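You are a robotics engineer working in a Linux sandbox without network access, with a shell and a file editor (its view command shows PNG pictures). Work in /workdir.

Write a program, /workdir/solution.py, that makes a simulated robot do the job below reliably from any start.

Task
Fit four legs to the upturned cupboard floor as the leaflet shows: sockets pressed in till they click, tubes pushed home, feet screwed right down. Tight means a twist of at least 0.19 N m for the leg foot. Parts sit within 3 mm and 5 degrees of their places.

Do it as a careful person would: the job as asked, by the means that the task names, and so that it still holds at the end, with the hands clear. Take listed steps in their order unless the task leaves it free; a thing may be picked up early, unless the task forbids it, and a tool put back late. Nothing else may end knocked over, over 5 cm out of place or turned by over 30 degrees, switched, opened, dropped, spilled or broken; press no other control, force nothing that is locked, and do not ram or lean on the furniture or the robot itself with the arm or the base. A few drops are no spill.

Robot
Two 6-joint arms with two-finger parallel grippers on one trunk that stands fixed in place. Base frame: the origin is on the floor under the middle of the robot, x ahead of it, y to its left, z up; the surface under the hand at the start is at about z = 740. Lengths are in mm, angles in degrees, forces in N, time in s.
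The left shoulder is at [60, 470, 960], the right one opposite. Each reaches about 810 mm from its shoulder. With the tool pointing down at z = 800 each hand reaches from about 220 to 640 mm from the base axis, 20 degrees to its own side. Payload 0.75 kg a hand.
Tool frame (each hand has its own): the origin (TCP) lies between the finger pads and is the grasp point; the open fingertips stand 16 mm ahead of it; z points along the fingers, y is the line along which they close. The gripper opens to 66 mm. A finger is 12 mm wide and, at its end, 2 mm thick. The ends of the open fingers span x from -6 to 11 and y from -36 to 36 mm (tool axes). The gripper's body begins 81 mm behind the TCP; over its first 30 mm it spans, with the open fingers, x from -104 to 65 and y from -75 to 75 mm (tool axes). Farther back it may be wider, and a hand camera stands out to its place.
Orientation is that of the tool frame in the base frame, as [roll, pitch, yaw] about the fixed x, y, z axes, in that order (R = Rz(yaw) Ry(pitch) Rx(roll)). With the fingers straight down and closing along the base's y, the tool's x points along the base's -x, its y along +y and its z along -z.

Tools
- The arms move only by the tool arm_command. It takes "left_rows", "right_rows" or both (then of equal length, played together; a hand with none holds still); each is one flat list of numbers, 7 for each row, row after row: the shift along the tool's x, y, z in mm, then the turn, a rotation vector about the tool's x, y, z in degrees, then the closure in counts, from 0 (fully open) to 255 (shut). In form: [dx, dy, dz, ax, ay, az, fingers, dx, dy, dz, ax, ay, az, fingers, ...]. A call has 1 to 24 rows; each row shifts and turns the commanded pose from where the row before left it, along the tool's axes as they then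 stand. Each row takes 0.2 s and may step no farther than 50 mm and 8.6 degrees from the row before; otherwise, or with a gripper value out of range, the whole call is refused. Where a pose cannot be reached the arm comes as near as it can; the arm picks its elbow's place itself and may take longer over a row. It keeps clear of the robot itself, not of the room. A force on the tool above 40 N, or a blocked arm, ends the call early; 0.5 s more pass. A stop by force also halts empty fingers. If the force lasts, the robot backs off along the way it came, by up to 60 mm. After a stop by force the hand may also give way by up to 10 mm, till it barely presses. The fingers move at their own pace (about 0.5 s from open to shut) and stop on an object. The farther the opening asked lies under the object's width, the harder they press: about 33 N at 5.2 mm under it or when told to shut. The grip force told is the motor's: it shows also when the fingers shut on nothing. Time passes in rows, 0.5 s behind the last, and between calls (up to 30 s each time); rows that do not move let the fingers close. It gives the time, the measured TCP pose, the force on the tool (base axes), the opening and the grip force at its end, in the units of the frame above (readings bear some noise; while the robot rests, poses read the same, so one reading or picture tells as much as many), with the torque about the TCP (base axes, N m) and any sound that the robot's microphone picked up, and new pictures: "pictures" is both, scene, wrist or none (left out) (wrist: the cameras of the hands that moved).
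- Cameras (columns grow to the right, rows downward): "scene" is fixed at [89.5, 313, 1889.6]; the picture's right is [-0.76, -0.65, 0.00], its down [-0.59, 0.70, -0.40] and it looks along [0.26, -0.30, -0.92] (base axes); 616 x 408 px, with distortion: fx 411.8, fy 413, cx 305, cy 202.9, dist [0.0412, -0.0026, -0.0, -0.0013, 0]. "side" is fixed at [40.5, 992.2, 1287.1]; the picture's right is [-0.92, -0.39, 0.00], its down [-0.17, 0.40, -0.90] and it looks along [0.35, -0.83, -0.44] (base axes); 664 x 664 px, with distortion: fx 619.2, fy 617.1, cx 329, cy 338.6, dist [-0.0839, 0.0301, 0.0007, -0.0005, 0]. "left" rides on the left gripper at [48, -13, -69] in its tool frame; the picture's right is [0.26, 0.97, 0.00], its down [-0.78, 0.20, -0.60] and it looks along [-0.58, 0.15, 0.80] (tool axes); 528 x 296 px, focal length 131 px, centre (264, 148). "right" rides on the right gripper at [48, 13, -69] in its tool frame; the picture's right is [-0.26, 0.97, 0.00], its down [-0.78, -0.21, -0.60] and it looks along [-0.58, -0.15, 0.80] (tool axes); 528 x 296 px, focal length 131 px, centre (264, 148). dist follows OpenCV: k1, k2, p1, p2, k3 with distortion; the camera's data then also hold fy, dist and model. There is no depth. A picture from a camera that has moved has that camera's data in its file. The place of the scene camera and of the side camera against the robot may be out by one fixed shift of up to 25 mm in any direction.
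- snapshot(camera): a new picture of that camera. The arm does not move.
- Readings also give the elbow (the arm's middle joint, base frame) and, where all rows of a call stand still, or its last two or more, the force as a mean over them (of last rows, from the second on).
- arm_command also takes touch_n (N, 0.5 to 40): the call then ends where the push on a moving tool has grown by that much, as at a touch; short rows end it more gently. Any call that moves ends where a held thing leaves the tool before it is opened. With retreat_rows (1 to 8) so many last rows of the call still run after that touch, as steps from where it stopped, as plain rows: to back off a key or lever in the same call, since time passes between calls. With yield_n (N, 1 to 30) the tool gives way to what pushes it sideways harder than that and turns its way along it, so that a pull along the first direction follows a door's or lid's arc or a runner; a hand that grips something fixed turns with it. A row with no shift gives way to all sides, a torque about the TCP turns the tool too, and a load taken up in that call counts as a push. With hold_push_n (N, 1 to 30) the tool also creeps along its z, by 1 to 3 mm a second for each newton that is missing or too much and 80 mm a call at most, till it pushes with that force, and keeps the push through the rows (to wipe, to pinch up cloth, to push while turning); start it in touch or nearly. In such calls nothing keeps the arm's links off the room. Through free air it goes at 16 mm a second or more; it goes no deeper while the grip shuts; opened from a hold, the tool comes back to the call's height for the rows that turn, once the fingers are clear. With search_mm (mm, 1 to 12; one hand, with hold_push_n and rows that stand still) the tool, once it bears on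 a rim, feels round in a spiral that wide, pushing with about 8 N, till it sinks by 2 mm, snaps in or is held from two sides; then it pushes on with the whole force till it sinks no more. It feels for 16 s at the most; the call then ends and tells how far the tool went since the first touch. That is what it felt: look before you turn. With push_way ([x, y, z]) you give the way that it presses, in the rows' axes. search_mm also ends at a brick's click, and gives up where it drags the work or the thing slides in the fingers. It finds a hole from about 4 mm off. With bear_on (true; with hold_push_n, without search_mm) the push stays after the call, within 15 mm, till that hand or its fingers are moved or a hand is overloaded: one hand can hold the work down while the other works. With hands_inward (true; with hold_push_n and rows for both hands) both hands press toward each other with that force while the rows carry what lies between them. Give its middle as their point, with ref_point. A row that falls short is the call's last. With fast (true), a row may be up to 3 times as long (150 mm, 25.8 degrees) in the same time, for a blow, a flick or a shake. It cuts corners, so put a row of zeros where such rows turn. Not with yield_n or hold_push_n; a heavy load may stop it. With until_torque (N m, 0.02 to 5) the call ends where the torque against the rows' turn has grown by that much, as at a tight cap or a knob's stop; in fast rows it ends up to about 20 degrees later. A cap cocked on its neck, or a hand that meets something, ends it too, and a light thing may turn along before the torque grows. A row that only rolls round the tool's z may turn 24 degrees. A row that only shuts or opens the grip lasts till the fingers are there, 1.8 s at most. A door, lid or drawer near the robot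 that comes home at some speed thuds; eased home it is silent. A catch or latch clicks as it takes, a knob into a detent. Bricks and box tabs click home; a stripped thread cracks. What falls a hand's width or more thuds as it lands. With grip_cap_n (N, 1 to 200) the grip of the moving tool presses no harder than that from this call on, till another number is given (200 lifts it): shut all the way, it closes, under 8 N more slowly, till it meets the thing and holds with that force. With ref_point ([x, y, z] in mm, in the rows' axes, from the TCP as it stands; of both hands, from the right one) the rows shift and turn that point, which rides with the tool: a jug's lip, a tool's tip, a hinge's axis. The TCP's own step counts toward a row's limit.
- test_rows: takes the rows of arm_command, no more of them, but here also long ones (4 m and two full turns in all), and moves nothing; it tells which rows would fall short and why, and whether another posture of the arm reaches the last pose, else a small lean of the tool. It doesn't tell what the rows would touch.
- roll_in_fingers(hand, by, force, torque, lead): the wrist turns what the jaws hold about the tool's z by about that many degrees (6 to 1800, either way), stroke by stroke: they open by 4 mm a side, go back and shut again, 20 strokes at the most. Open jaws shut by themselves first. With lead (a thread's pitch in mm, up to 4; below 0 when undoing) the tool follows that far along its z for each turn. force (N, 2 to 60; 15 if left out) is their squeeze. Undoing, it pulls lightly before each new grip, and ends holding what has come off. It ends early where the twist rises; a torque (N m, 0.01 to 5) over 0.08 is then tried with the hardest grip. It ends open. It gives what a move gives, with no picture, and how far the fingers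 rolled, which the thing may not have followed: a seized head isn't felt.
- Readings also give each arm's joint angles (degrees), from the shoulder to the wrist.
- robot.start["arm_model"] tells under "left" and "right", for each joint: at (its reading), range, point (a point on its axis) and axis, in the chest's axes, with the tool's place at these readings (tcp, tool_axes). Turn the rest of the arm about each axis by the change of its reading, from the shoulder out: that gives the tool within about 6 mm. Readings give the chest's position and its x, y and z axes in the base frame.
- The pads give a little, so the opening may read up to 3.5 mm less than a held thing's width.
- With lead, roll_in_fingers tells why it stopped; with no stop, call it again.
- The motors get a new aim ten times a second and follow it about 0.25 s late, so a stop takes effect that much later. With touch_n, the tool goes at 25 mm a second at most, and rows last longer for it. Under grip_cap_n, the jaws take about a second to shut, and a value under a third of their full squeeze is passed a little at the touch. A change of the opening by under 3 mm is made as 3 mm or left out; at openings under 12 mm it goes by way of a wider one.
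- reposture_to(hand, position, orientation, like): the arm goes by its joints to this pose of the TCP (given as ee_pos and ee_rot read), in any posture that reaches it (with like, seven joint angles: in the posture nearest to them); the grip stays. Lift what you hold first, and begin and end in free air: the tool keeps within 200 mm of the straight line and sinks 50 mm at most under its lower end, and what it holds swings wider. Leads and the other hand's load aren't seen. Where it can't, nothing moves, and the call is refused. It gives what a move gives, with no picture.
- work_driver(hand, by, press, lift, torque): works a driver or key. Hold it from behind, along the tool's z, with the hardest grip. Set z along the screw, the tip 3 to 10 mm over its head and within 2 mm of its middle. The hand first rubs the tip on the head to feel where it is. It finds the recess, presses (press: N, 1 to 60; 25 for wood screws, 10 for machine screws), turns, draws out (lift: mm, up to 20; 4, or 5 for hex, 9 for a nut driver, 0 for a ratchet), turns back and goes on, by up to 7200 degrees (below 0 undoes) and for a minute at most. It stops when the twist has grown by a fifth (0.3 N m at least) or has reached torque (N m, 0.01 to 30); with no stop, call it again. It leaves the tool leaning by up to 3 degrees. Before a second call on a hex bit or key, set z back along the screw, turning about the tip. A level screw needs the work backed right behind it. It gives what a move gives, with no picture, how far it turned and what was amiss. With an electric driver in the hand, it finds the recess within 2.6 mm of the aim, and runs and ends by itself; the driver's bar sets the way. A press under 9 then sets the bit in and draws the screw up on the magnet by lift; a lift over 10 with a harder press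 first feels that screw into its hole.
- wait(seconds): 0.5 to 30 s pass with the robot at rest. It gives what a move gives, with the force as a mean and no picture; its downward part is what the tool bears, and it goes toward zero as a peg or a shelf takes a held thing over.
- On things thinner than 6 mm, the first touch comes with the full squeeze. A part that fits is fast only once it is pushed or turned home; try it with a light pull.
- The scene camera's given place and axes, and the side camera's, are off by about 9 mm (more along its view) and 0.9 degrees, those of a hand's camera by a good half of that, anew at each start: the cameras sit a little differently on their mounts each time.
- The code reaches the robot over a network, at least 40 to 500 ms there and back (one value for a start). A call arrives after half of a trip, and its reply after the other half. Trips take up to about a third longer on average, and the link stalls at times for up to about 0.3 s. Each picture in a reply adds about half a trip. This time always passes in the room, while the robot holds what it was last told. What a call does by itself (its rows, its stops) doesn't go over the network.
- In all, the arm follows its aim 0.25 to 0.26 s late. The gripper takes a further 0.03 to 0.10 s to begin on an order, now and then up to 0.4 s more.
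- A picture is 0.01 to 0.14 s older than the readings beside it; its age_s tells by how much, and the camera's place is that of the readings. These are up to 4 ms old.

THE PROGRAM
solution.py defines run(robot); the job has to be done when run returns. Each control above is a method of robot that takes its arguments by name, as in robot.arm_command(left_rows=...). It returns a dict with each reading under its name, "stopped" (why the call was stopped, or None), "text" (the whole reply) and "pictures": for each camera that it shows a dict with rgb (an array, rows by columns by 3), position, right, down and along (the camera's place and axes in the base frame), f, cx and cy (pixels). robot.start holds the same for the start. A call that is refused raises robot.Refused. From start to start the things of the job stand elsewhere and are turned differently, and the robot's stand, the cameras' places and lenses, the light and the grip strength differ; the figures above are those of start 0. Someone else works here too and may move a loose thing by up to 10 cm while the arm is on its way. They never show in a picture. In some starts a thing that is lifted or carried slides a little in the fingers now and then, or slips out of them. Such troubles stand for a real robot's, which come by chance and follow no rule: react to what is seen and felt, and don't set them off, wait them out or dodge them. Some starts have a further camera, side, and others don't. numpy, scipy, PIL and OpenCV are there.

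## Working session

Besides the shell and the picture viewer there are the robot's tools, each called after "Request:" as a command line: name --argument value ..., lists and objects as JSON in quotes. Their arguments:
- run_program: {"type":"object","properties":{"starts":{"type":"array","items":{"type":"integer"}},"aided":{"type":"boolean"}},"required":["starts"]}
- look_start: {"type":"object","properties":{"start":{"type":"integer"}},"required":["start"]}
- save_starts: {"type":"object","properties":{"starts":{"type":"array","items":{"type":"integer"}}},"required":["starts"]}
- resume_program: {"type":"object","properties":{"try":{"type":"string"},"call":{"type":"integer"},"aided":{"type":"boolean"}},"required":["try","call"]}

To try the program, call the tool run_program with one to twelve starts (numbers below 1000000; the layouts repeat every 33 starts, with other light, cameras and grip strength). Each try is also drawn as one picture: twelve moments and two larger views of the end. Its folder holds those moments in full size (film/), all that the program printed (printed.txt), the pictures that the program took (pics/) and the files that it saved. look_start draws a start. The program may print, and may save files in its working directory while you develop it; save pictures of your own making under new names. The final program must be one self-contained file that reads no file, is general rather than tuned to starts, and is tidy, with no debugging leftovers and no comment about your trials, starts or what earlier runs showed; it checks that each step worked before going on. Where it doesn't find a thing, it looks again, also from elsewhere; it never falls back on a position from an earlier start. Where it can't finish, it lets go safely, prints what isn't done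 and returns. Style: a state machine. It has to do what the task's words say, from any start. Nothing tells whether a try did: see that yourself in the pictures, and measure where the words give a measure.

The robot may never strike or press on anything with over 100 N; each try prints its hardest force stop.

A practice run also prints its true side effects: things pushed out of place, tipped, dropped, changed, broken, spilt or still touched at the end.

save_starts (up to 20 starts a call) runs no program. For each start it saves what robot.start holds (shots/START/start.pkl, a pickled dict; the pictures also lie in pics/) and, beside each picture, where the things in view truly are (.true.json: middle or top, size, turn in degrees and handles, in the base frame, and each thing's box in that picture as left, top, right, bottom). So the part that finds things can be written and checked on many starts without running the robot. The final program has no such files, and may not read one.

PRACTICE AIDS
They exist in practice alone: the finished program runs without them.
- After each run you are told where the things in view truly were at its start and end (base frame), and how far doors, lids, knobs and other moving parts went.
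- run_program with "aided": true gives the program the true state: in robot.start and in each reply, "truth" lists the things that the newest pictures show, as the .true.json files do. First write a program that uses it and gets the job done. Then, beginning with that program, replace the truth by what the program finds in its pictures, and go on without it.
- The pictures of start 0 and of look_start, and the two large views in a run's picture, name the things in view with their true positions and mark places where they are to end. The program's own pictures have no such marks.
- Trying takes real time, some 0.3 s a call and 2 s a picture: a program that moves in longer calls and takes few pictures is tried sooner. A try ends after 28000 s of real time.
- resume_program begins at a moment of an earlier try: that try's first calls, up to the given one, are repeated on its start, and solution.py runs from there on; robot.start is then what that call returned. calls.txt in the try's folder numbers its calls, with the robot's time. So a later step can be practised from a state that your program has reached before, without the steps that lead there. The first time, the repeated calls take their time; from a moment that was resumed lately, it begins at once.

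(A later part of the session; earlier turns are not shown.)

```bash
        tool = pose(tool_down(bearing(arm, grip)) @ rot_z(-STROKE / 2), grip)
        arm.travel([arm.calibration.joints(backed_off(tool, 30))])
        arm.settle(backed_off(tool, 27), tolerance=1.5)
        others = [part for part in self.world.parts() if np.linalg.norm(part.centre - foot.centre) > 30]
        fit = align_part([arm.look()], foot, outline_of(others + [lip_of(self.world.panel)]),
                         (0.5, 0.5, 0.5, 4, 4, 3), (6, 4, 3, 2, 2))
        if fit.share < 0.45:
            raise Trouble("the foot is not on its tube")
        foot = Part("foot", fit.frame)
        tool[:3, 3] = transform(foot.frame, UP * GRIP_AT["foot"][0])
        arm.settle(backed_off(tool, 24), tolerance=0.6)
        arm.advance(UP * (tool[2, 3] - arm.tool[2, 3]), 5)
        return foot

    def stroke(self, arm, force, angle):
        """Turns the foot once under a push and lets go again; gives how far it went down."""
        arm.shut()
        if not -4.5 < arm.opening - grip_width("foot", GRIP_AT["foot"][0]) < 2.5:
            raise Trouble("the fingers did not close on the foot as they should")
        arm.press(force)
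        before = arm.tool[2, 3]
        arm.roll(angle)
        descent = before - arm.tool[2, 3]
        arm.relax()
        arm.open()
        return descent

    def screw_down(self, arm, foot):
        self.centre_on_foot(arm, foot)
        for _ in range(12):
            descent = self.stroke(arm, 16, STROKE)
            arm.roll(-STROKE)
            if descent < 0.8:
                break
        self.stroke(arm, 35, 120)
        arm.advance(UP * 30, 10)

    # --- sliding the panel -------------------------------------------------------------------

    def slide_panel(self, arm, goal):
        """Presses the fingertips on the middle of the panel and draws it towards the goal."""
        world = self.world
        middle = transform(world.panel, (0, -15, 0))
        way = transform(goal, (0, -15, 0)) - middle
        arm.open()
        options = [[pose(tool_down(bearing(arm, middle), lean) @ rot_z(roll), place + UP * (FINGERTIP_Z + height))
                    for place, height in ((middle, 5), (middle + way, 5), (middle, 40), (middle + way, 40))]
                   for lean in (0, 10, 20, 30) for roll in (0,)]
        best = self.planner.easiest(arm, [[tools[0], tools[2]] for tools in options if all(reach(arm, t) is not None for t in tools)], FULL_OPENING)
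        options = [tools for tools in options if all(reach(arm, t) is not None for t in tools)]
        if best is None:
            raise Trouble("no posture for sliding the panel")
        self.go(arm, options[best[0]][2])
        self.find_panel(arm.look(), middle)
        arm.settle(options[best[0]][0], tolerance=2.0)
        arm.advance(-UP * 9, 3)
        arm.press(18)
        start, push = arm.tool, -UP * 16 + unit(way) * 10
        aims = []
        for share in np.linspace(0, 1, 2 + int(np.linalg.norm(way) / 15)):
            q = arm.calibration.joints(shifted(start, way * share))
            aims.append(q + arm.slack + joint_torques(arm.shoulder, q, push) / arm.STIFFNESS)
        arm.follow(aims, 5, rest=2)
        arm.relax()
        arm.advance(UP * 40, 10)
        world.panel = shifted(world.panel, (arm.tool[:3, 3] - start[:3, 3]) * (1, 1, 0))
        view = self.look_at(arm, world.panel[:3, 3], 190.0)
        if view is None or self.find_panel(view, world.panel[:3, 3]) is None:
            raise Trouble("the panel is not where it was slid to")
E
cat > src/j_job.py <<'E'


# ---------------------------------------------------------------------------------------------
# The state machine
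# ---------------------------------------------------------------------------------------------

class State(enum.Enum):
    PREPARE = enum.auto()
    SURVEY = enum.auto()
    CHOOSE = enum.auto()
    SLIDE = enum.auto()
    PICK = enum.auto()
    SET_DOWN = enum.auto()
    FIT = enum.auto()
    SCREW = enum.auto()
    RECOVER = enum.auto()
    FINISH = enum.auto()
    DONE = enum.auto()


class Job:
    """Each state is a method that does one step and gives the next state."""

    def __init__(self, robot):
        self.robot = robot
        self.arms = [Arm(robot, "left"), Arm(robot, "right")]
        self.world = self.skills = self.planner = self.home = self.scene_camera = None
        self.grasp = self.hole = self.target = self.panel_goal = self.foot = None
        self.troubles, self.steps = [], 0

    def run(self, state=State.PREPARE):
        while state is not State.DONE:
            state = self.step(state)

    def step(self, state):
        self.steps += 1
        try:
            return getattr(self, state.name.lower())()
        except (Trouble, self.robot.Refused) as trouble:
            self.troubles.append(trouble)
            return State.RECOVER

    def take_over(self, arm):
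        for other in self.arms:
            if other is not arm:
                park(other, self.planner)

    def scene_view(self):
        picture = self.robot.snapshot(camera="scene")["pictures"]["scene"]
        return View(picture, camera_pose(picture) if self.scene_camera is None else self.scene_camera)

    def prepare(self):
        for arm in self.arms:
            arm.anchor()
            park(arm)
        scene = self.scene_view()
        fit = find_panel(scene)
        if fit.share < 0.5:
            raise Trouble("the panel is not in sight")
        panel, spread = levelled(fit.frame), (25, 25, 2)
        for arm in self.arms:
            shots = calibration_shots(arm, panel)
            park(arm)
            arm.calibration, panel, agreeing = calibrate(arm.calibration, shots, panel, spread)
            if agreeing < 6:
                raise Trouble(f"the {arm.side} arm's pictures of the panel do not agree")
            spread = (2, 2, 0.3)
        scene.camera = self.scene_camera = panel @ inverse(fit.frame) @ scene.camera
        self.home, self.world = panel, map_table(scene, panel)
        self.world.loose = find_parts([scene], self.world, panel[:3, 3], 750.0)
        self.skills = Skills(self.world)
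        self.planner = self.skills.planner
        return State.SURVEY

    def survey(self):
        views = []
        for arm in self.arms[::-1]:
            self.take_over(arm)
            views += self.skills.sweep(arm)
        self.world.loose = find_parts(views, self.world, self.world.panel[:3, 3], 750.0)
        return State.CHOOSE

    def choose(self):
        world = self.world
        tasks = [(kind, hole) for kind in KINDS for hole, leg in enumerate(world.legs) if kind not in leg]
        if not tasks:
            self.panel_goal = self.home
            return State.SLIDE if np.linalg.norm(world.panel[:3, 3] - self.home[:3, 3]) > 15 else State.FINISH
        kind = tasks[0][0]
        places = [(hole, arm) for k, hole in tasks for arm in self.arms
                  if k == kind and workable(world, world.panel, hole, kind, arm)]
        if not places:
            self.panel_goal = best_panel_pose(world, self.home, tasks, self.arms)
            return State.SLIDE
        parts = [part for part in world.loose if part.kind == kind]
        if not parts:
            raise Trouble(f"no loose {kind} is in sight")
        workers = [arm for arm in self.arms if any(arm is worker for _, worker in places)]
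        grasps = [self.planner.grasp(arm, upright_if_nearly(part), 0) for arm in workers for part in parts]
        direct = [(grasp.cost + np.linalg.norm(grasp.part.centre - world.hole(hole)) / 200, grasp, hole)
                  for grasp in filter(None, grasps) for hole, arm in places if arm is grasp.arm]
        if direct:
            _, self.grasp, self.hole = min(direct, key=lambda option: option[0])
            self.target = None
            return State.PICK
        parts.sort(key=lambda part: min(distance_from(arm, part.centre) for arm in self.arms))
        for takers, tilt in ((workers, 0), (self.arms, 0)):
            for part in parts:
                plan = self.planner.staging(upright_if_nearly(part), self.arms, takers, tilt, on_panel=True)
                if plan:
                    self.grasp, self.target = plan
                    return State.PICK
        raise Trouble(f"no {kind} can be reached")

    def slide(self):
        world, goal = self.world, self.panel_goal
        swept = [footprint(pose(goal[:3, :3], place)) for place in np.linspace(world.panel[:3, 3], goal[:3, 3], 6)]
        for part in world.loose:
            low = part.points() * (1, 1, 0) + UP * (TABLE_Z + 5)
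            if min(box.distance(low).min() for box in swept[1:]) < 9:
                plan = self.planner.staging(upright_if_nearly(part), self.arms, self.arms, on_panel=False, keep_clear=swept)
                if not plan:
                    raise Trouble(f"a {part.kind} is in the panel's way")
                self.grasp, self.target = plan
                return State.PICK
        arm = min(self.arms, key=lambda a: max(distance_from(a, p[:3, 3]) for p in (world.panel, goal)))
        self.take_over(arm)
        self.skills.slide_panel(arm, goal)
        return State.CHOOSE

    def pick(self):
        self.take_over(self.grasp.arm)
        if not self.skills.pick(self.grasp):
            return State.CHOOSE
        return State.FIT if self.target is None else State.SET_DOWN

    def set_down(self):
        self.skills.set_down(self.grasp.arm, self.target, self.grasp.opening)
        return State.CHOOSE

    def fit(self):
        arm = self.grasp.arm
        if arm.held.kind == "foot":
            self.foot = self.skills.start_foot(arm, self.hole)
            return State.SCREW
        (self.skills.fit_socket if arm.held.kind == "socket" else self.skills.fit_tube)(arm, self.hole)
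        return State.CHOOSE

    def screw(self):
        self.skills.screw_down(self.grasp.arm, self.foot)
        return State.CHOOSE

    def recover(self):
        print(self.troubles[-1])
        return State.DONE

    def finish(self):
        for arm in self.arms:
            park(arm, self.planner)
        return State.DONE


def run(robot):
    Job(robot).run()
E
python3 - <<'E'
s=open('/workdir/src/h_planning.py').read()
# obstacles to ignore are matched by place, so that a straightened copy of a part stands for it
s=open('/workdir/src/d_parts.py').read()
s=s.replace('''        return self.fitted() + [part for part in self.loose if part is not but]
''','''        """All parts, but for the one that is at the place of the given part."""
        return self.fitted() + [part for part in self.loose if not (but and part.distance(but.centre) < -3)]
''').replace("part.distance(but.centre) < -3","np.linalg.norm(part.centre - but.centre) < 15")
open('/workdir/src/d_parts.py','w').write(s)
s=open('/workdir/src/h_planning.py').read()
s=s.replace('''        return Planner(replace(self.world, loose=[other for other in self.world.loose if other is not part]))''','''        others = self.world.parts(but=part)
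        return Planner(replace(self.world, loose=[other for other in self.world.loose if other in others]))''')
open('/workdir/src/h_planning.py','w').write(s)
E
cat > src/z_debug.py <<'E'


# ======================= development hooks (never part of the final file) =======================
import copy, inspect, os, pickle, time, traceback
np.set_printoptions(precision=1, suppress=True, linewidth=220, floatmode='fixed')
class DEV:
    calls = 0; t = 0; log = None; looks = []; job = None; truth = None; stop = None; cpu = 0; halt_on_trouble = False
def note(*a):
    print(*a, file=DEV.log, flush=True)
def _things(r):
    T = r.get('truth')
    return None if not T else T if isinstance(T, list) else T['things']
def _fmt(t): return '%s(%.0f,%.0f,%.1f t%d y%.0f)' % (t['name'].split()[-1][:4], *t['centre'][:2], np.mean(t['foot_top_z']) if t['tilt'] < 2 else t['centre'][2], t['tilt'], t['yaw'])
def _p(p): return '%s(%.1f,%.1f,%.1f t%.1f)' % (p.kind[:4], *p.centre, p.tilt)
class Spy:
    def __init__(s, robot): s._r = robot; s.start = robot.start; s.Refused = robot.Refused
    def __getattr__(s, name):
        f = getattr(s._r, name)
        def g(**k):
            r = f(**k); DEV.calls += 1; DEV.t = r.get('time', DEV.t); DEV.truth = _things(r) or DEV.truth; return r
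        return g
_read = Arm.read
def _dbg_read(self, r):
    _read(self, r)
    if not hasattr(self, 'aim') or DEV.log is None: return
    names = [f.function for f in inspect.stack(0)[1:9]]
    names = [n for n in names if n not in ('send', 'follow', 'step', 'run', '_dbg_step', 'wrapped', '_dbg_look', '<genexpr>', '<listcomp>', 'picture')][:2]
    T = self.tool
    note('%4d %6.1f %s %-26s P %6.1f %6.1f %5.1f z %5.1f %5.1f q6 %4.0f F %5.1f %5.1f %5.1f M %5.2f e %s g %.1f' % (DEV.calls, DEV.t, self.side[0], '<'.join(names)[:26], *T[:3, 3], *np.degrees(T[:2, 2]), self.q[5], *self.force, r[self.side + '_moment'][2], self.aim - self.q, self.opening), r.get('heard', ''), r.get('stopped') or '')
    if r.get('pictures') and _things(r):
        note('       TRUE', ' '.join(_fmt(t) for t in _things(r) if 'panel' in t['name'] or np.linalg.norm((np.array(t['centre']) - T[:3, 3] - 30 * T[:3, 2])[:2]) < 60))
Arm.read = _dbg_read
_look = Arm.look
def _dbg_look(self):
    v = _look(self); w = DEV.job.world
    DEV.looks.append(dict(call=DEV.calls, side=self.side, q=self.q.copy(), opening=self.opening, held=self.held and (self.held.kind, self.held.frame), truth=DEV.truth,
        panel=w.panel.copy(), loose=[(p.kind, p.frame) for p in w.loose], legs=copy.deepcopy(w.legs), tag=inspect.stack(0)[1].function))
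    return v
Arm.look = _dbg_look
def _wrap(owner, name, show):
    f = getattr(owner, name) if owner else globals()[name]
    def wrapped(*a, **k):
        t0 = time.process_time(); r = f(*a, **k); note('       %s %.1fs' % (name, time.process_time() - t0), show(r, *a)); return r
    setattr(owner, name, wrapped) if owner else globals().__setitem__(name, wrapped)
_wrap(None, 'find_parts', lambda r, *a: ' '.join(_p(p) for p in r))
_wrap(None, 'calibrate', lambda r, *a: (r[0].values, r[1][:3, 3], round(yaw_of(r[1]), 2), r[2]))
_wrap(Skills, 'find_panel', lambda r, s, *a: None if r is None else (r[:3, 3], to_rotvec(r[:3, :3])))
_wrap(Skills, 'find_load', lambda r, s, arm, v: (arm.held.centre, np.degrees(arm.held.axis[:2]), _p(arm.load), 'share %.2f' % DEV.fit.share))
_wrap(Skills, 'stroke', lambda r, *a: '%.2f' % r)
_ap = align_part
def align_part(*a, **k):
    DEV.fit = f = _ap(*a, **k)
    if inspect.stack(0)[1].function in ('pick', 'centre_on_foot'): note('       align_part', _p(Part(a[1].kind, f.frame)), f.found, '%.2f' % f.share)
    return f
def _state_of(job):
    import io
    class P(pickle.Pickler):
        def persistent_id(s, o): return 'robot' if isinstance(o, Spy) else o.__name__ if isinstance(o, type) and o.__name__ in globals() and o.__module__ == Job.__module__ else None
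    b = io.BytesIO(); P(b).dump(job); return b.getvalue()
def _job_from(data, robot):
    import io
    class U(pickle.Unpickler):
        def persistent_load(s, i): return robot if i == 'robot' else globals()[i]
    return U(io.BytesIO(data)).load()
_step = Job.step
def _dbg_step(self, state):
    DEV.states.append((DEV.calls, state.name, _state_of(self))); n = len(self.troubles)
    g = self.grasp
    note('=== %s call %d t %.0f' % (state.name, DEV.calls, DEV.t), ('%s %s pitch %d open %d -> %s' % (g.arm.side, _p(g.part), g.pitch, g.opening, _p(self.target) if self.target else 'hole %s' % self.hole)) if state.name == 'PICK' else (self.panel_goal[:2, 3], self.world.panel[:2, 3]) if state.name == 'SLIDE' else '')
    nxt = _step(self, state)
    if len(self.troubles) > n:
        note('!!! TROUBLE', self.troubles[-1]); print('t%d #%d %s: %s' % (DEV.t, DEV.calls, state.name, str(self.troubles[-1])[:90]))
        if DEV.halt_on_trouble: return State.DONE
    if DEV.stop and DEV.stop(self, nxt): return State.DONE
    return nxt
Job.step = _dbg_step
def dev_run(robot, body=None):
    DEV.log = open('log.txt', 'w'); DEV.states = []; robot = Spy(robot); state = State.PREPARE
    try:
        if robot.start['time'] > 0:
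            src, call = RESUME
            for c, name, data in pickle.load(open('/workdir/runs/%s/dev.pkl' % src, 'rb'))['states']:
                if c == call: job, state = _job_from(data, robot), State[name]; break
            DEV.calls = call; DEV.t = robot.start['time']
        else: job = Job(robot)
        DEV.job = job
        body(job, state) if body else job.run(state)
        print('end t%d calls %d legs %s' % (DEV.t, DEV.calls, [len(l) for l in job.world.legs] if job.world else None))
    except Exception:
        note(traceback.format_exc()); print(traceback.format_exc()[-500:])
    finally:
        pickle.dump(dict(states=DEV.states, looks=DEV.looks), open('dev.pkl', 'wb'))
def run(robot): dev_run(robot)
E
cat > d1.py <<'E'
DEV.halt_on_trouble = True
DEV.stop = lambda job, nxt: job.world and sum(map(len, job.world.legs)) >= 2
E
./build.sh dev d1.py; python3 -c "import solution"; python3 -m pyflakes lib.py 2>/dev/null | head
```

```text
(no output)
```

Request:
run_program --starts '[0,9]' --aided true

```text
start 0: the program ran to its end; ended at 254 s after 132 calls; force stops 0; side effects: leg socket2 is still touched; picture: runs/025_start0/film.png
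truly, at the start (base frame, mm): leg tube middle [370.0, -288.0, 800.0], turned -32.0 degrees; leg tube middle [438.0, -185.0, 800.0], turned 93.0 degrees; leg tube middle [513.0, -230.0, 800.0], turned -90.0 degrees; leg tube middle [687.0, -216.0, 800.0], turned 116.0 degrees; leg socket middle [337.0, 345.0, 763.0], turned -90.0 degrees; leg foot middle [551.0, 469.0, 760.0], turned -7.0 degrees; leg socket middle [425.0, 345.0, 763.0], turned -90.0 degrees; leg foot middle [520.0, 565.0, 760.0], turned -49.0 degrees; leg socket middle [513.0, 345.0, 763.0], turned -90.0 degrees; leg foot middle [315.0, -378.0, 760.0], turned 99.0 degrees; leg socket middle [758.0, 349.0, 760.0], turned 98.0 degrees; leg foot middle [531.0, -339.0, 760.0], turned -80.0 degrees; cupboard floor panel middle [460.0, 59.0, 758.0], turned -90.0 degrees
truly, at the end (base frame, mm): leg tube middle [370.0, -288.0, 800.0], turned -32.0 degrees; leg tube middle [438.0, -185.0, 800.0], turned 93.0 degrees; leg tube middle [513.0, -230.0, 800.0], turned -90.0 degrees; leg tube middle [687.0, -216.0, 800.0], turned 116.0 degrees; leg socket middle [375.0, 215.0, 766.0], turned -106.0 degrees; leg foot middle [551.0, 469.0, 760.0], turned -7.0 degrees; leg socket middle [544.0, 215.0, 804.0], turned -104.0 degrees; leg foot middle [520.0, 565.0, 760.0], turned -49.0 degrees; leg socket middle [513.0, 345.0, 763.0], turned -90.0 degrees; leg foot middle [315.0, -378.0, 760.0], turned 99.0 degrees; leg socket middle [758.0, 349.0, 760.0], turned 98.0 degrees; leg foot middle [531.0, -339.0, 760.0], turned -80.0 degrees; cupboard floor panel middle [460.0, 59.0, 758.0], turned -90.0 degrees; leaflet middle [800.0, 78.0, 873.0], turned -82.0 degrees
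t254 #132 FIT: the panel is not where it was
end t254 calls 132 legs [1, 0, 0, 0]

start 9: the program ran to its end; ended at 262 s after 122 calls; force stops 0; side effects: leg socket2 is still touched; picture: runs/025_start9/film.png
truly, at the start (base frame, mm): leg tube middle [343.0, -243.0, 800.0], turned 2.0 degrees; leg tube middle [475.0, -280.0, 800.0], turned -90.0 degrees; leg tube middle [574.0, -326.0, 800.0], turned 120.0 degrees; leg tube middle [758.0, -352.0, 800.0], turned 82.0 degrees; leg socket middle [388.0, 356.0, 760.0], turned -126.0 degrees; leg foot middle [391.0, 468.0, 760.0], turned -100.0 degrees; leg socket middle [511.0, 345.0, 761.0], turned -99.0 degrees; leg foot middle [549.0, 479.0, 760.0], turned 153.0 degrees; leg socket middle [607.0, 349.0, 760.0], turned 132.0 degrees; leg foot middle [398.0, -454.0, 760.0], turned 80.0 degrees; leg socket middle [721.0, 309.0, 760.0], turned 45.0 degrees; leg foot middle [618.0, -427.0, 760.0], turned 31.0 degrees; cupboard floor panel middle [510.0, 9.0, 758.0], turned -90.0 degrees
truly, at the end (base frame, mm): leg tube middle [343.0, -243.0, 800.0], turned 2.0 degrees; leg tube middle [475.0, -280.0, 800.0], turned -90.0 degrees; leg tube middle [574.0, -326.0, 800.0], turned 120.0 degrees; leg tube middle [758.0, -352.0, 800.0], turned 82.0 degrees; leg socket middle [425.0, 166.0, 766.0], turned -126.0 degrees; leg foot middle [391.0, 468.0, 760.0], turned -100.0 degrees; leg socket middle [507.0, 344.0, 761.0], turned -100.0 degrees; leg foot middle [549.0, 479.0, 760.0], turned 153.0 degrees; leg socket middle [607.0, 349.0, 760.0], turned 132.0 degrees; leg foot middle [398.0, -454.0, 760.0], turned 80.0 degrees; leg socket middle [721.0, 309.0, 760.0], turned 45.0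 degrees; leg foot middle [618.0, -427.0, 760.0], turned 31.0 degrees; cupboard floor panel middle [510.0, 9.0, 758.0], turned -90.0 degrees
t262 #122 PICK: the fingers did not close on the socket as they should
end t262 calls 122 legs [1, 0, 0, 0]
```

```bash
cd /workdir; cut -c1-200 runs/025_start0/log.txt | awk 'NR<8 || /calibrate|find_parts/ || f; /=== CHOOSE/{f=1}' | head -130
```

```text
=== PREPARE call 0 t 0 
   1    0.9 l anchor<prepare             P  284.2   51.2 1059.9 z  -0.9   1.4 q6  -61 F  -0.6  -1.1   3.5 M  0.04 e [ 0.0 -0.2 -0.4  0.0  0.3  0.0] g 66.0  
   2    4.0 l travel<park                P   70.8  211.9 1061.1 z  -0.0   0.1 q6   -0 F   0.7  -6.7   1.8 M  0.12 e [-0.2 -1.2  0.3  0.0 -0.2  0.4] g 66.0  
   3    4.9 l anchor<park                P   70.4  213.6 1061.0 z  -0.0   0.1 q6   -0 F   0.9  -7.9   3.4 M  0.10 e [-0.1 -0.9 -0.0  0.0 -0.2  0.4] g 66.0  
   4    5.8 r anchor<prepare             P  359.9 -210.7 991.8 z  -1.2  -1.1 q6   41 F   0.0   0.3   2.8 M -0.01 e [-0.0 -0.4 -0.0  0.0 -0.0 -0.0] g 66.0  
   5    8.9 r travel<park                P   71.4 -214.1 1061.7 z   0.0   0.3 q6    0 F   0.6   4.9   2.7 M -0.07 e [ 0.3 -0.6 -0.2  0.0 -0.0 -0.3] g 66.0  
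   6    9.8 r anchor<park                P   71.1 -214.3 1061.7 z   0.0   0.3 q6   -0 F   0.4   2.7   2.4 M -0.05 e [ 0.3 -0.6 -0.2 -0.0 -0.0 -0.2] g 66.0  
       calibrate 4.3s (array([ 0.0, -0.1,  0.1,  1.9, -0.6,  1.3,  0.0,  0.0, -3.4, -0.4,  0.2,  0.1,  0.0, -6.5, -0.9]), array([464.3,  74.1, 758.0]), np.float64(0.46), 10)
       calibrate 5.1s (array([-0.7,  0.1,  0.4,  1.6,  1.7, -4.1,  7.6,  3.8,  2.8, -0.3,  0.5, -0.2, -1.5, -1.7, -4.4]), array([459.7,  72.3, 758.0]), np.float64(-0.11), 10)
       find_parts 2.6s foot(549.1,466.5,760.1 t1.4) foot(518.2,560.9,760.2 t1.5) foot(315.3,-376.8,760.3 t1.0) foot(530.6,-337.6,760.3 t1.0) sock(338.1,345.0,760.2 t0.4) sock(753.1,347.0,760.0 t0.3) s
       find_parts 6.4s foot(520.4,572.0,755.4 t1.0) foot(529.7,-335.8,761.5 t0.7) foot(314.2,-375.9,759.1 t0.7) foot(553.4,475.3,756.2 t0.9) sock(428.2,350.0,758.5 t0.6) sock(340.6,347.9,759.7 t0.3) s
=== PICK call 89 t 168 left sock(340.6,347.9,759.7 t0.0) pitch 0 open 60 -> hole 0
  90  175.4 l open<pick                  P  599.8  701.2 957.6 z  12.5   5.4 q6   -1 F  -0.1   0.1  -1.5 M -0.10 e [-0.2 -1.5 -0.8 -0.1  0.0  0.1] g 60.0  
  91  178.8 l travel<go                  P  344.4  346.9 830.0 z  -0.2   0.1 q6    5 F   6.7  -2.4  -3.3 M  0.07 e [-0.1 -1.2  0.5  0.0 -0.6  0.3] g 60.0  
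  92  179.7 l look<pick                  P  344.2  347.0 829.8 z  -0.3   0.1 q6    5 F   6.7  -2.6  -3.0 M  0.08 e [-0.1 -1.3  0.5  0.0 -0.7  0.3] g 60.0  
       TRUE sock(337,345,763.5 t0 y-90) pane(460,59,758.0 t0 y-90)
       find_parts 0.5s sock(429.0,348.2,760.0 t0.5) sock(341.2,347.7,760.0 t0.7)
  93  182.5 l settle<pick                P  340.6  348.7 805.2 z   0.7  -0.0 q6    5 F   0.6  -0.4   3.4 M  0.04 e [ 0.1 -0.3  0.2 -0.3 -0.1  0.3] g 60.0  
  94  183.4 l look<pick                  P  340.5  348.8 805.0 z   0.7  -0.0 q6    5 F   0.9  -0.3   3.2 M  0.07 e [ 0.1 -0.3  0.2 -0.3 -0.1  0.3] g 60.0  
       TRUE sock(337,345,763.5 t0 y-90) pane(460,59,758.0 t0 y-90)
       align_part sock(341.6,347.5,759.6 t1.2) 47 0.98
  95  185.8 l settle<pick                P  342.3  346.5 801.4 z   0.1  -0.3 q6    5 F   1.4  -1.1   3.2 M  0.15 e [ 0.1 -0.2  0.2  0.0 -0.1  0.3] g 60.0  
  96  187.5 l settle<pick                P  341.5  347.2 799.3 z  -0.3  -0.1 q6    6 F  -0.7  -0.2   2.1 M  0.14 e [ 0.1 -0.5  0.2  0.3 -0.1 -0.1] g 60.0  
  97  189.6 l advance<pick               P  342.9  346.8 776.4 z  -0.3  -0.1 q6    6 F   0.2  -0.8   3.3 M  0.07 e [ 0.0 -0.4  0.6  0.3 -0.6 -0.3] g 60.0  
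  98  191.4 l shut<pick                  P  343.1  347.7 775.8 z  -0.2   0.1 q6    6 F   1.9  -0.8   4.3 M  0.03 e [ 0.0 -0.4  0.5 -0.0 -0.4  0.1] g 39.2  
  99  193.5 l advance<pick               P  342.6  348.2 806.5 z  -0.1   0.2 q6    5 F  -0.1   0.6  -5.8 M  0.04 e [ 0.1 -1.3 -0.6 -0.3 -0.1  0.4] g 39.2  
=== FIT call 99 t 194 
 100  195.5 l travel<go                  P  375.6  218.6 819.0 z   0.3  -0.4 q6    5 F  -4.3   5.1   1.2 M -0.08 e [-0.2 -0.5 -0.5  0.1 -0.3 -0.2] g 39.2  
 101  196.4 l look<aim_at_seat           P  377.0  218.2 818.9 z   0.6  -0.5 q6    5 F  -3.3   3.0   1.3 M -0.04 e [-0.3 -0.6 -0.5 -0.0 -0.0 -0.2] g 39.2  
       TRUE sock(372,217,805.5 t1 y-105) pane(460,59,758.0 t0 y-90)
       find_load 0.0s (array([ 0.8,  0.3, 15.9]), array([0.3, 0.0]), 'sock(376.7,218.9,803.0 t1.1)', 'share 1.00')
       find_panel 0.0s (array([464.7,  72.8, 756.8]), array([-0.0,  0.1,  0.3]))
 102  199.0 l settle<bring               P  379.4  213.6 803.7 z  -0.1   0.2 q6    5 F   0.8  -1.0   3.6 M  0.15 e [ 0.3 -0.4  0.2  0.1 -0.3  0.5] g 39.2  
 103  201.3 l settle<bring               P  380.2  216.4 802.8 z  -0.3   0.3 q6    6 F  -1.0   0.8   1.8 M  0.11 e [ 0.2 -0.6  0.5  0.0 -0.4  0.2] g 39.2  
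 104  202.2 l look<aim_at_seat           P  380.2  216.6 802.6 z  -0.3   0.3 q6    6 F  -0.7  -0.4   2.2 M  0.13 e [ 0.2 -0.6  0.4  0.0 -0.4  0.2] g 39.2  
       TRUE sock(375,216,789.5 t0 y-105) pane(460,59,758.0 t0 y-90)
       find_load 0.0s (array([ 0.9,  0.3, 15.7]), array([1.0, 0.1]), 'sock(379.8,217.6,786.9 t0.6)', 'share 1.00')
       find_panel 0.0s (array([464.6,  72.4, 756.9]), array([-0.0,  0.1,  0.3]))
 105  204.6 l settle<bring               P  379.0  215.2 800.8 z  -0.6   0.8 q6    5 F   1.1  -1.2   2.6 M  0.07 e [ 0.3 -0.5  0.4 -0.0 -0.3  0.3] g 39.2  
 106  206.7 l settle<bring               P  378.7  217.8 799.0 z  -0.7   0.9 q6    6 F  -1.1   0.2   0.4 M  0.06 e [ 0.2 -0.5 -0.0 -0.0 -0.0  0.2] g 39.2  
 107  209.0 l settle<bring               P  381.9  214.1 800.0 z  -0.6   0.5 q6    5 F   1.3  -2.3   1.2 M  0.04 e [ 0.1 -0.9  0.6  0.2 -0.1  0.1] g 39.2  
 108  211.3 l settle<bring               P  378.6  215.8 801.9 z  -0.6   0.9 q6    5 F   0.3  -1.1   2.2 M  0.03 e [ 0.3 -0.6  0.5  0.0 -0.2  0.2] g 39.2  
 109  213.6 l settle<bring               P  379.0  216.3 799.7 z  -0.8   0.8 q6    5 F   1.4  -1.7   1.9 M  0.09 e [ 0.2 -0.7  0.4  0.2 -0.2  0.1] g 39.2  
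 110  215.5 l advance<insert             P  380.1  216.7 788.1 z  -0.5   0.5 q6    6 F  -1.9   0.0   6.0 M  0.06 e [ 0.1 -0.2  0.2  0.2 -0.1 -0.0] g 39.2  
 111  217.2 l press<fit_socket           P  380.2  216.7 787.5 z  -0.6   0.6 q6    6 F   0.2  -1.6   8.1 M  0.05 e [ 0.2 -0.2  0.8  0.2 -0.3  0.2] g 39.2  
 112  218.9 l press<fit_socket           P  380.0  216.7 786.8 z  -0.5   0.5 q6    6 F   1.9  -3.3   8.9 M  0.05 e [ 0.2 -0.0  0.7  0.2 -0.1  0.1] g 39.2  
 113  220.6 l press<fit_socket           P  379.8  216.6 784.0 z  -0.5   0.6 q6    6 F   0.2  -1.4  12.6 M -0.02 e [0.3 0.4 1.0 0.1 0.2 0.2] g 39.2  
 114  222.2 l press<fit_socket           P  379.8  216.7 783.5 z  -0.5   0.5 q6    6 F   2.6  -3.5  16.3 M  0.01 e [ 0.2  0.7  1.2  0.2  0.2 -0.1] g 39.2  
 115  223.9 l press<fit_socket           P  380.0  216.8 783.1 z  -0.5   0.4 q6    6 F   2.9  -4.0  18.3 M  0.02 e [ 0.2  0.8  1.2  0.3  0.4 -0.1] g 39.2  
 116  225.6 l press<fit_socket           P  380.1  216.7 781.1 z  -0.5   0.4 q6    6 F   1.0  -2.5  20.8 M -0.02 e [ 0.2  1.1  1.4  0.3 -0.0  0.0] g 39.2  
 117  227.3 l press<fit_socket           P  380.1  216.7 779.4 z  -0.5   0.4 q6    6 F   0.7  -2.2  20.9 M  0.04 e [0.2 1.3 1.6 0.3 0.2 0.0] g 39.2 snap 
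 118  229.0 l press<fit_socket           P  380.2  216.7 779.2 z  -0.5   0.4 q6    6 F   4.2  -5.2  26.1 M  0.01 e [0.2 1.6 1.8 0.3 0.2 0.0] g 39.2  
 119  231.3 l relax<let_go               P  380.0  216.5 779.4 z  -0.5   0.4 q6    6 F   1.4  -0.7  -1.1 M -0.02 e [-0.1 -1.2 -0.1  0.1 -0.1 -0.1] g 39.2  
 120  232.6 l open<let_go                P  380.4  216.8 779.5 z  -0.4   0.5 q6    6 F   2.1  -1.3  -1.1 M -0.04 e [-0.1 -1.2 -0.1 -0.1 -0.1 -0.1] g 58.2  
 121  234.9 l advance<let_go             P  380.8  217.2 824.0 z  -0.6   0.9 q6    6 F   0.2   0.4  -4.9 M -0.05 e [-0.1 -1.9 -0.4 -0.3 -0.3  0.2] g 58.2  
=== CHOOSE call 121 t 235 
=== PICK call 121 t 235 left sock(429.0,348.2,760.0 t0.0) pitch 0 open 60 -> hole 2
 122  236.0 l open<pick                  P  381.1  217.0 824.5 z  -0.6   0.9 q6    6 F   0.6   0.1  -5.2 M -0.03 e [-0.1 -1.9 -0.3 -0.3 -0.4  0.2] g 61.2  
 123  237.7 l travel<go                  P  433.1  348.5 824.4 z  -0.5   0.2 q6   -4 F   7.6  -3.3  -2.6 M -0.08 e [-0.2 -2.1  0.6 -0.1 -0.1 -0.5] g 61.2  
 124  238.6 l look<pick                  P  433.0  348.5 824.4 z  -0.4   0.3 q6   -4 F   8.1  -2.5  -3.0 M -0.07 e [-0.1 -2.1  0.6 -0.2 -0.1 -0.4] g 61.2  
       TRUE sock(425,345,763.5 t0 y-90) pane(460,59,758.0 t0 y-90)
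       find_parts 0.5s sock(517.9,349.7,759.6 t1.3) sock(429.5,349.3,759.6 t1.1)
 125  241.3 l settle<pick                P  428.7  348.1 809.6 z   0.7  -0.3 q6   -5 F   1.0  -1.2   2.8 M  0.12 e [ 0.2 -0.5  0.4  0.0 -0.2  0.3] g 61.2  
 126  243.6 l settle<pick                P  430.1  348.7 802.9 z  -0.0  -0.1 q6   -4 F   1.9  -1.2   3.6 M  0.05 e [ 0.2 -0.7  0.5  0.1 -0.1  0.0] g 61.2  
 127  244.5 l look<pick                  P  429.9  348.9 802.8 z  -0.0  -0.1 q6   -4 F   0.7  -1.0   2.9 M  0.08 e [ 0.2 -0.7  0.5  0.1 -0.1  0.0] g 61.2  
       TRUE sock(425,345,763.5 t0 y-90) pane(460,59,758.0 t0 y-90)
       align_part sock(429.5,349.2,759.7 t1.7) 54 1.00
 128  246.7 l advance<pick               P  429.9  348.9 776.3 z  -0.0  -0.1 q6   -4 F   1.6  -1.6   3.1 M  0.04 e [ 0.2 -0.5  0.5  0.1 -0.3 -0.1] g 61.2  
 129  248.5 l shut<pick                  P  430.2  349.7 776.2 z  -0.1   0.0 q6   -4 F   1.3  -0.7   5.3 M  0.00 e [ 0.1 -0.6  0.6 -0.0 -0.5  0.2] g 38.0  
 130  250.5 l advance<pick               P  429.2  350.1 805.0 z  -0.4   0.2 q6   -4 F  -1.6   0.0  -6.1 M  0.04 e [ 0.1 -1.9 -0.4 -0.1 -0.3  0.4] g 38.0  
=== FIT call 130 t 250 
 131  253.3 l travel<go                  P  548.1  220.1 817.5 z   0.9  -0.4 q6    1 F -11.2   5.7   1.0 M  0.07 e [-0.1 -0.6 -0.8 -0.1 -0.1  0.7] g 38.0  
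 132  254.2 l look<aim_at_seat           P  548.2  220.0 817.6 z   0.9  -0.4 q6    1 F -11.8   6.5   0.6 M  0.08 e [-0.1 -0.6 -0.7 -0.1 -0.1  0.7] g 38.0  
       TRUE sock(544,215,804.0 t1 y-104) pane(460,59,758.0 t0 y-90)
       find_load 0.0s (array([ 0.3,  0.4, 16.2]), array([-0.2,  0.0]), 'sock(548.4,220.4,801.4 t0.8)', 'share 1.00')
       find_panel 0.0s None
!!! TROUBLE the panel is not where it was
```

```bash
cd /workdir && ls && wc -l src/* && cat build.sh && cat d1.py && cat src/a_geometry.py src/b_kinematics.py
```

```text
aj.py
an1.py
an2.py
an3.py
build.sh
cal0.pkl
cal24.pkl
calfits.pkl
d1.py
ex1.py
ex2.py
ex_core.py
geo.py
kin.py
lay.py
leaf.py
lib.py
mont.py
pics
runs
shots
show.py
solution.py
src
start0
t1.py
t10.py
t2.py
t3.py
t4.py
t5.py
t6.py
t7.py
t8.py
t9.py
tr.py
v
ws24.pkl
  123 src/a_geometry.py
   59 src/b_kinematics.py
  268 src/c_view.py
  177 src/d_parts.py
   74 src/e_calibration.py
  264 src/f_survey.py
  179 src/g_arm.py
  245 src/h_planning.py
  326 src/i_skills.py
  164 src/j_job.py
   93 src/z_debug.py
 1972 total
#!/bin/bash
# build.sh lib  -> lib.py (all modules) ; build.sh dev FILE -> solution.py with hooks ; build.sh final
cd /workdir
cat src/[a-y]_*.py > lib.py
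if [ "$1" = dev ]; then cat lib.py src/z_debug.py $2 > solution.py; fi
if [ "$1" = final ]; then cp lib.py solution.py; fi
DEV.halt_on_trouble = True
DEV.stop = lambda job, nxt: job.world and sum(map(len, job.world.legs)) >= 2
"""Fits four legs (socket, tube, foot) to an upturned cupboard floor with two soft arms.

The scene camera maps the table, the hand cameras calibrate the arms on the panel and guide
every grasp and insertion, and a state machine works through the steps of the leaflet.
Lengths are in mm, angles in degrees, forces in N; poses are 4 x 4 matrices in the base frame.
"""
import collections
import enum
import functools
import itertools
from dataclasses import dataclass, field, replace

import cv2
import numpy as np
from scipy.ndimage import map_coordinates
from scipy.optimize import least_squares
from scipy.spatial.transform import Rotation

# ---------------------------------------------------------------------------------------------
# Sizes of the things
# ---------------------------------------------------------------------------------------------

TABLE_Z = 740.0
BOARD_Z = 758.0
LIP_Z = 776.0
RACK_Z = 756.0

# The panel's frame has its origin in the middle of the board's top, with the lip towards -y.
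BOARD_HALF = np.array([130.0, 200.0])
LIP_WIDTH = 22.0
HOLE_RADIUS = 7.0
HOLES = np.array([[-85.0, 145.0], [-85.0, -145.0], [85.0, 145.0], [85.0, -145.0]])

# Each part is a stack of cylinders (radius, from, to) along its axis, from its middle.
SHAPES = {
    "socket": np.array([[7.0, -20.5, -7.5], [29.0, -7.5, -2.5], [20.0, -2.5, 20.5]]),
    "tube": np.array([[15.0, -60.0, -37.0], [17.0, -37.0, 60.0]]),
    "foot": np.array([[21.5, -20.5, 10.5], [28.0, 10.5, 20.5]]),
}
KINDS = ("socket", "tube", "foot")
FITTED_Z = {"socket": 765.5, "tube": 823.0, "foot": 878.0}

UP = np.array([0.0, 0.0, 1.0])


# ---------------------------------------------------------------------------------------------
# Geometry
# ---------------------------------------------------------------------------------------------

def unit(v):
    v = np.asarray(v, float)
    return v / (np.linalg.norm(v, axis=-1, keepdims=True) + 1e-12)


def heading(angle):
    return np.array([np.cos(np.radians(angle)), np.sin(np.radians(angle)), 0.0])


def rot_z(angle):
    c, s = np.cos(np.radians(angle)), np.sin(np.radians(angle))
    return np.array([[c, -s, 0.0], [s, c, 0.0], [0.0, 0.0, 1.0]])


def rot_y(angle):
    c, s = np.cos(np.radians(angle)), np.sin(np.radians(angle))
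    return np.array([[c, 0.0, s], [0.0, 1.0, 0.0], [-s, 0.0, c]])


def from_rotvec(vector):
    return cv2.Rodrigues(np.radians(np.asarray(vector, float)))[0]


def to_rotvec(rotation):
    return Rotation.from_matrix(rotation).as_rotvec(degrees=True)


def angle_between(a, b):
    return np.degrees(np.arccos(np.clip(unit(a) @ unit(b), -1, 1)))


def turn_onto(a, b):
    """The least rotation that takes direction a to direction b."""
    normal = np.cross(a, b)
    if np.linalg.norm(normal) < 1e-9:
        normal = np.cross(a, [1.0, 0.1, 0.0])
    return from_rotvec(unit(normal) * angle_between(a, b))


def pose(rotation=None, position=(0, 0, 0)):
    matrix = np.eye(4)
    if rotation is not None:
        matrix[:3, :3] = rotation
    matrix[:3, 3] = position
    return matrix


def inverse(frame):
    return pose(frame[:3, :3].T, -frame[:3, :3].T @ frame[:3, 3])


def transform(frame, points):
    return np.asarray(points, float) @ frame[:3, :3].T + frame[:3, 3]


def shifted(frame, offset):
    return pose(frame[:3, :3], frame[:3, 3] + offset)


def about(pivot, rotation, offset=0.0):
    """The motion that turns about a pivot and then shifts."""
    return pose(rotation, pivot - rotation @ pivot + offset)


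def yaw_of(frame):
    return np.degrees(np.arctan2(frame[1, 0], frame[0, 0]))


def flat_pose(x, y, z, yaw):
    return pose(rot_z(yaw), (x, y, z))


def box_corners(low, high):
    return np.array(list(itertools.product(*zip(low, high))), float)


# ---------------------------------------------------------------------------------------------
# Arm kinematics and the shape of the hand
# ---------------------------------------------------------------------------------------------

UPPER_ARM, FOREARM, WRIST_TO_TCP = 305.85, 300.0, 199.72
ELBOW_OFFSET = 11.27
FULL_OPENING = 66.0
FINGERTIP_Z = 15.5


def forward(shoulder, q):
    """The tool's pose at these joint angles."""
    plane = rot_z(q[0])
    forearm = plane @ rot_y(q[1] + q[2])
    tool = forearm @ rot_z(q[3]) @ rot_y(q[4]) @ rot_z(q[5])
    elbow = shoulder + plane @ rot_y(q[1] + ELBOW_OFFSET)[:, 2] * UPPER_ARM
    return pose(tool, elbow + forearm[:, 2] * FOREARM + tool[:, 2] * WRIST_TO_TCP)


def backward(shoulder, tool):
    """The joint angles for a tool pose, elbow up; a pose out of reach gives a straight arm."""
    wrist = tool[:3, 3] - tool[:3, 2] * WRIST_TO_TCP - shoulder
    swing = np.degrees(np.arctan2(wrist[1], wrist[0]))
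    cosine = (wrist @ wrist - UPPER_ARM ** 2 - FOREARM ** 2) / (2 * UPPER_ARM * FOREARM)
    bend = np.arccos(np.clip(cosine, -1, 1))
    lift = np.degrees(np.arctan2(np.hypot(wrist[0], wrist[1]), wrist[2])
                      - np.arctan2(FOREARM * np.sin(bend), UPPER_ARM + FOREARM * np.cos(bend)))
    bend = np.degrees(bend)
    rest = (rot_z(swing) @ rot_y(lift + bend)).T @ tool[:3, :3]
    hand = np.degrees([np.arctan2(rest[1, 2], rest[0, 2]), np.arccos(np.clip(rest[2, 2], -1, 1)),
                       np.arctan2(rest[2, 1], -rest[2, 0])])
    return np.array([swing, lift - ELBOW_OFFSET, bend + ELBOW_OFFSET, *hand])


def joint_torques(shoulder, q, force):
    """The joint torques (N m) with which the tool exerts a force."""
    here = forward(shoulder, q)[:3, 3]
    moved = np.array([forward(shoulder, q + step)[:3, 3] for step in np.eye(6) * 0.01])
    return (moved - here) @ force / np.radians(0.01) / 1000


def tool_down(azimuth, lean=0.0):
    """Fingers down, tips leaning towards the azimuth, the camera on the other side."""
    return rot_z(azimuth) @ rot_y(180.0 - lean)


def finger_corners(opening, side, margin=0.0):
    """The corners of one finger in the tool's frame."""
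    inner = opening / 2 - margin
    corners = []
    for z, x_low, x_high, thickness in ((FINGERTIP_Z + margin, -5, 6, 3), (-62, -27, 29, 27)):
        for x in (x_low - margin, x_high + margin):
            corners += [(x, side * y, z) for y in (inner, inner + thickness + 2 * margin)]
    return np.array(corners, float)


RAIL = box_corners((-40, -76, -110), (30, 76, -76))
```

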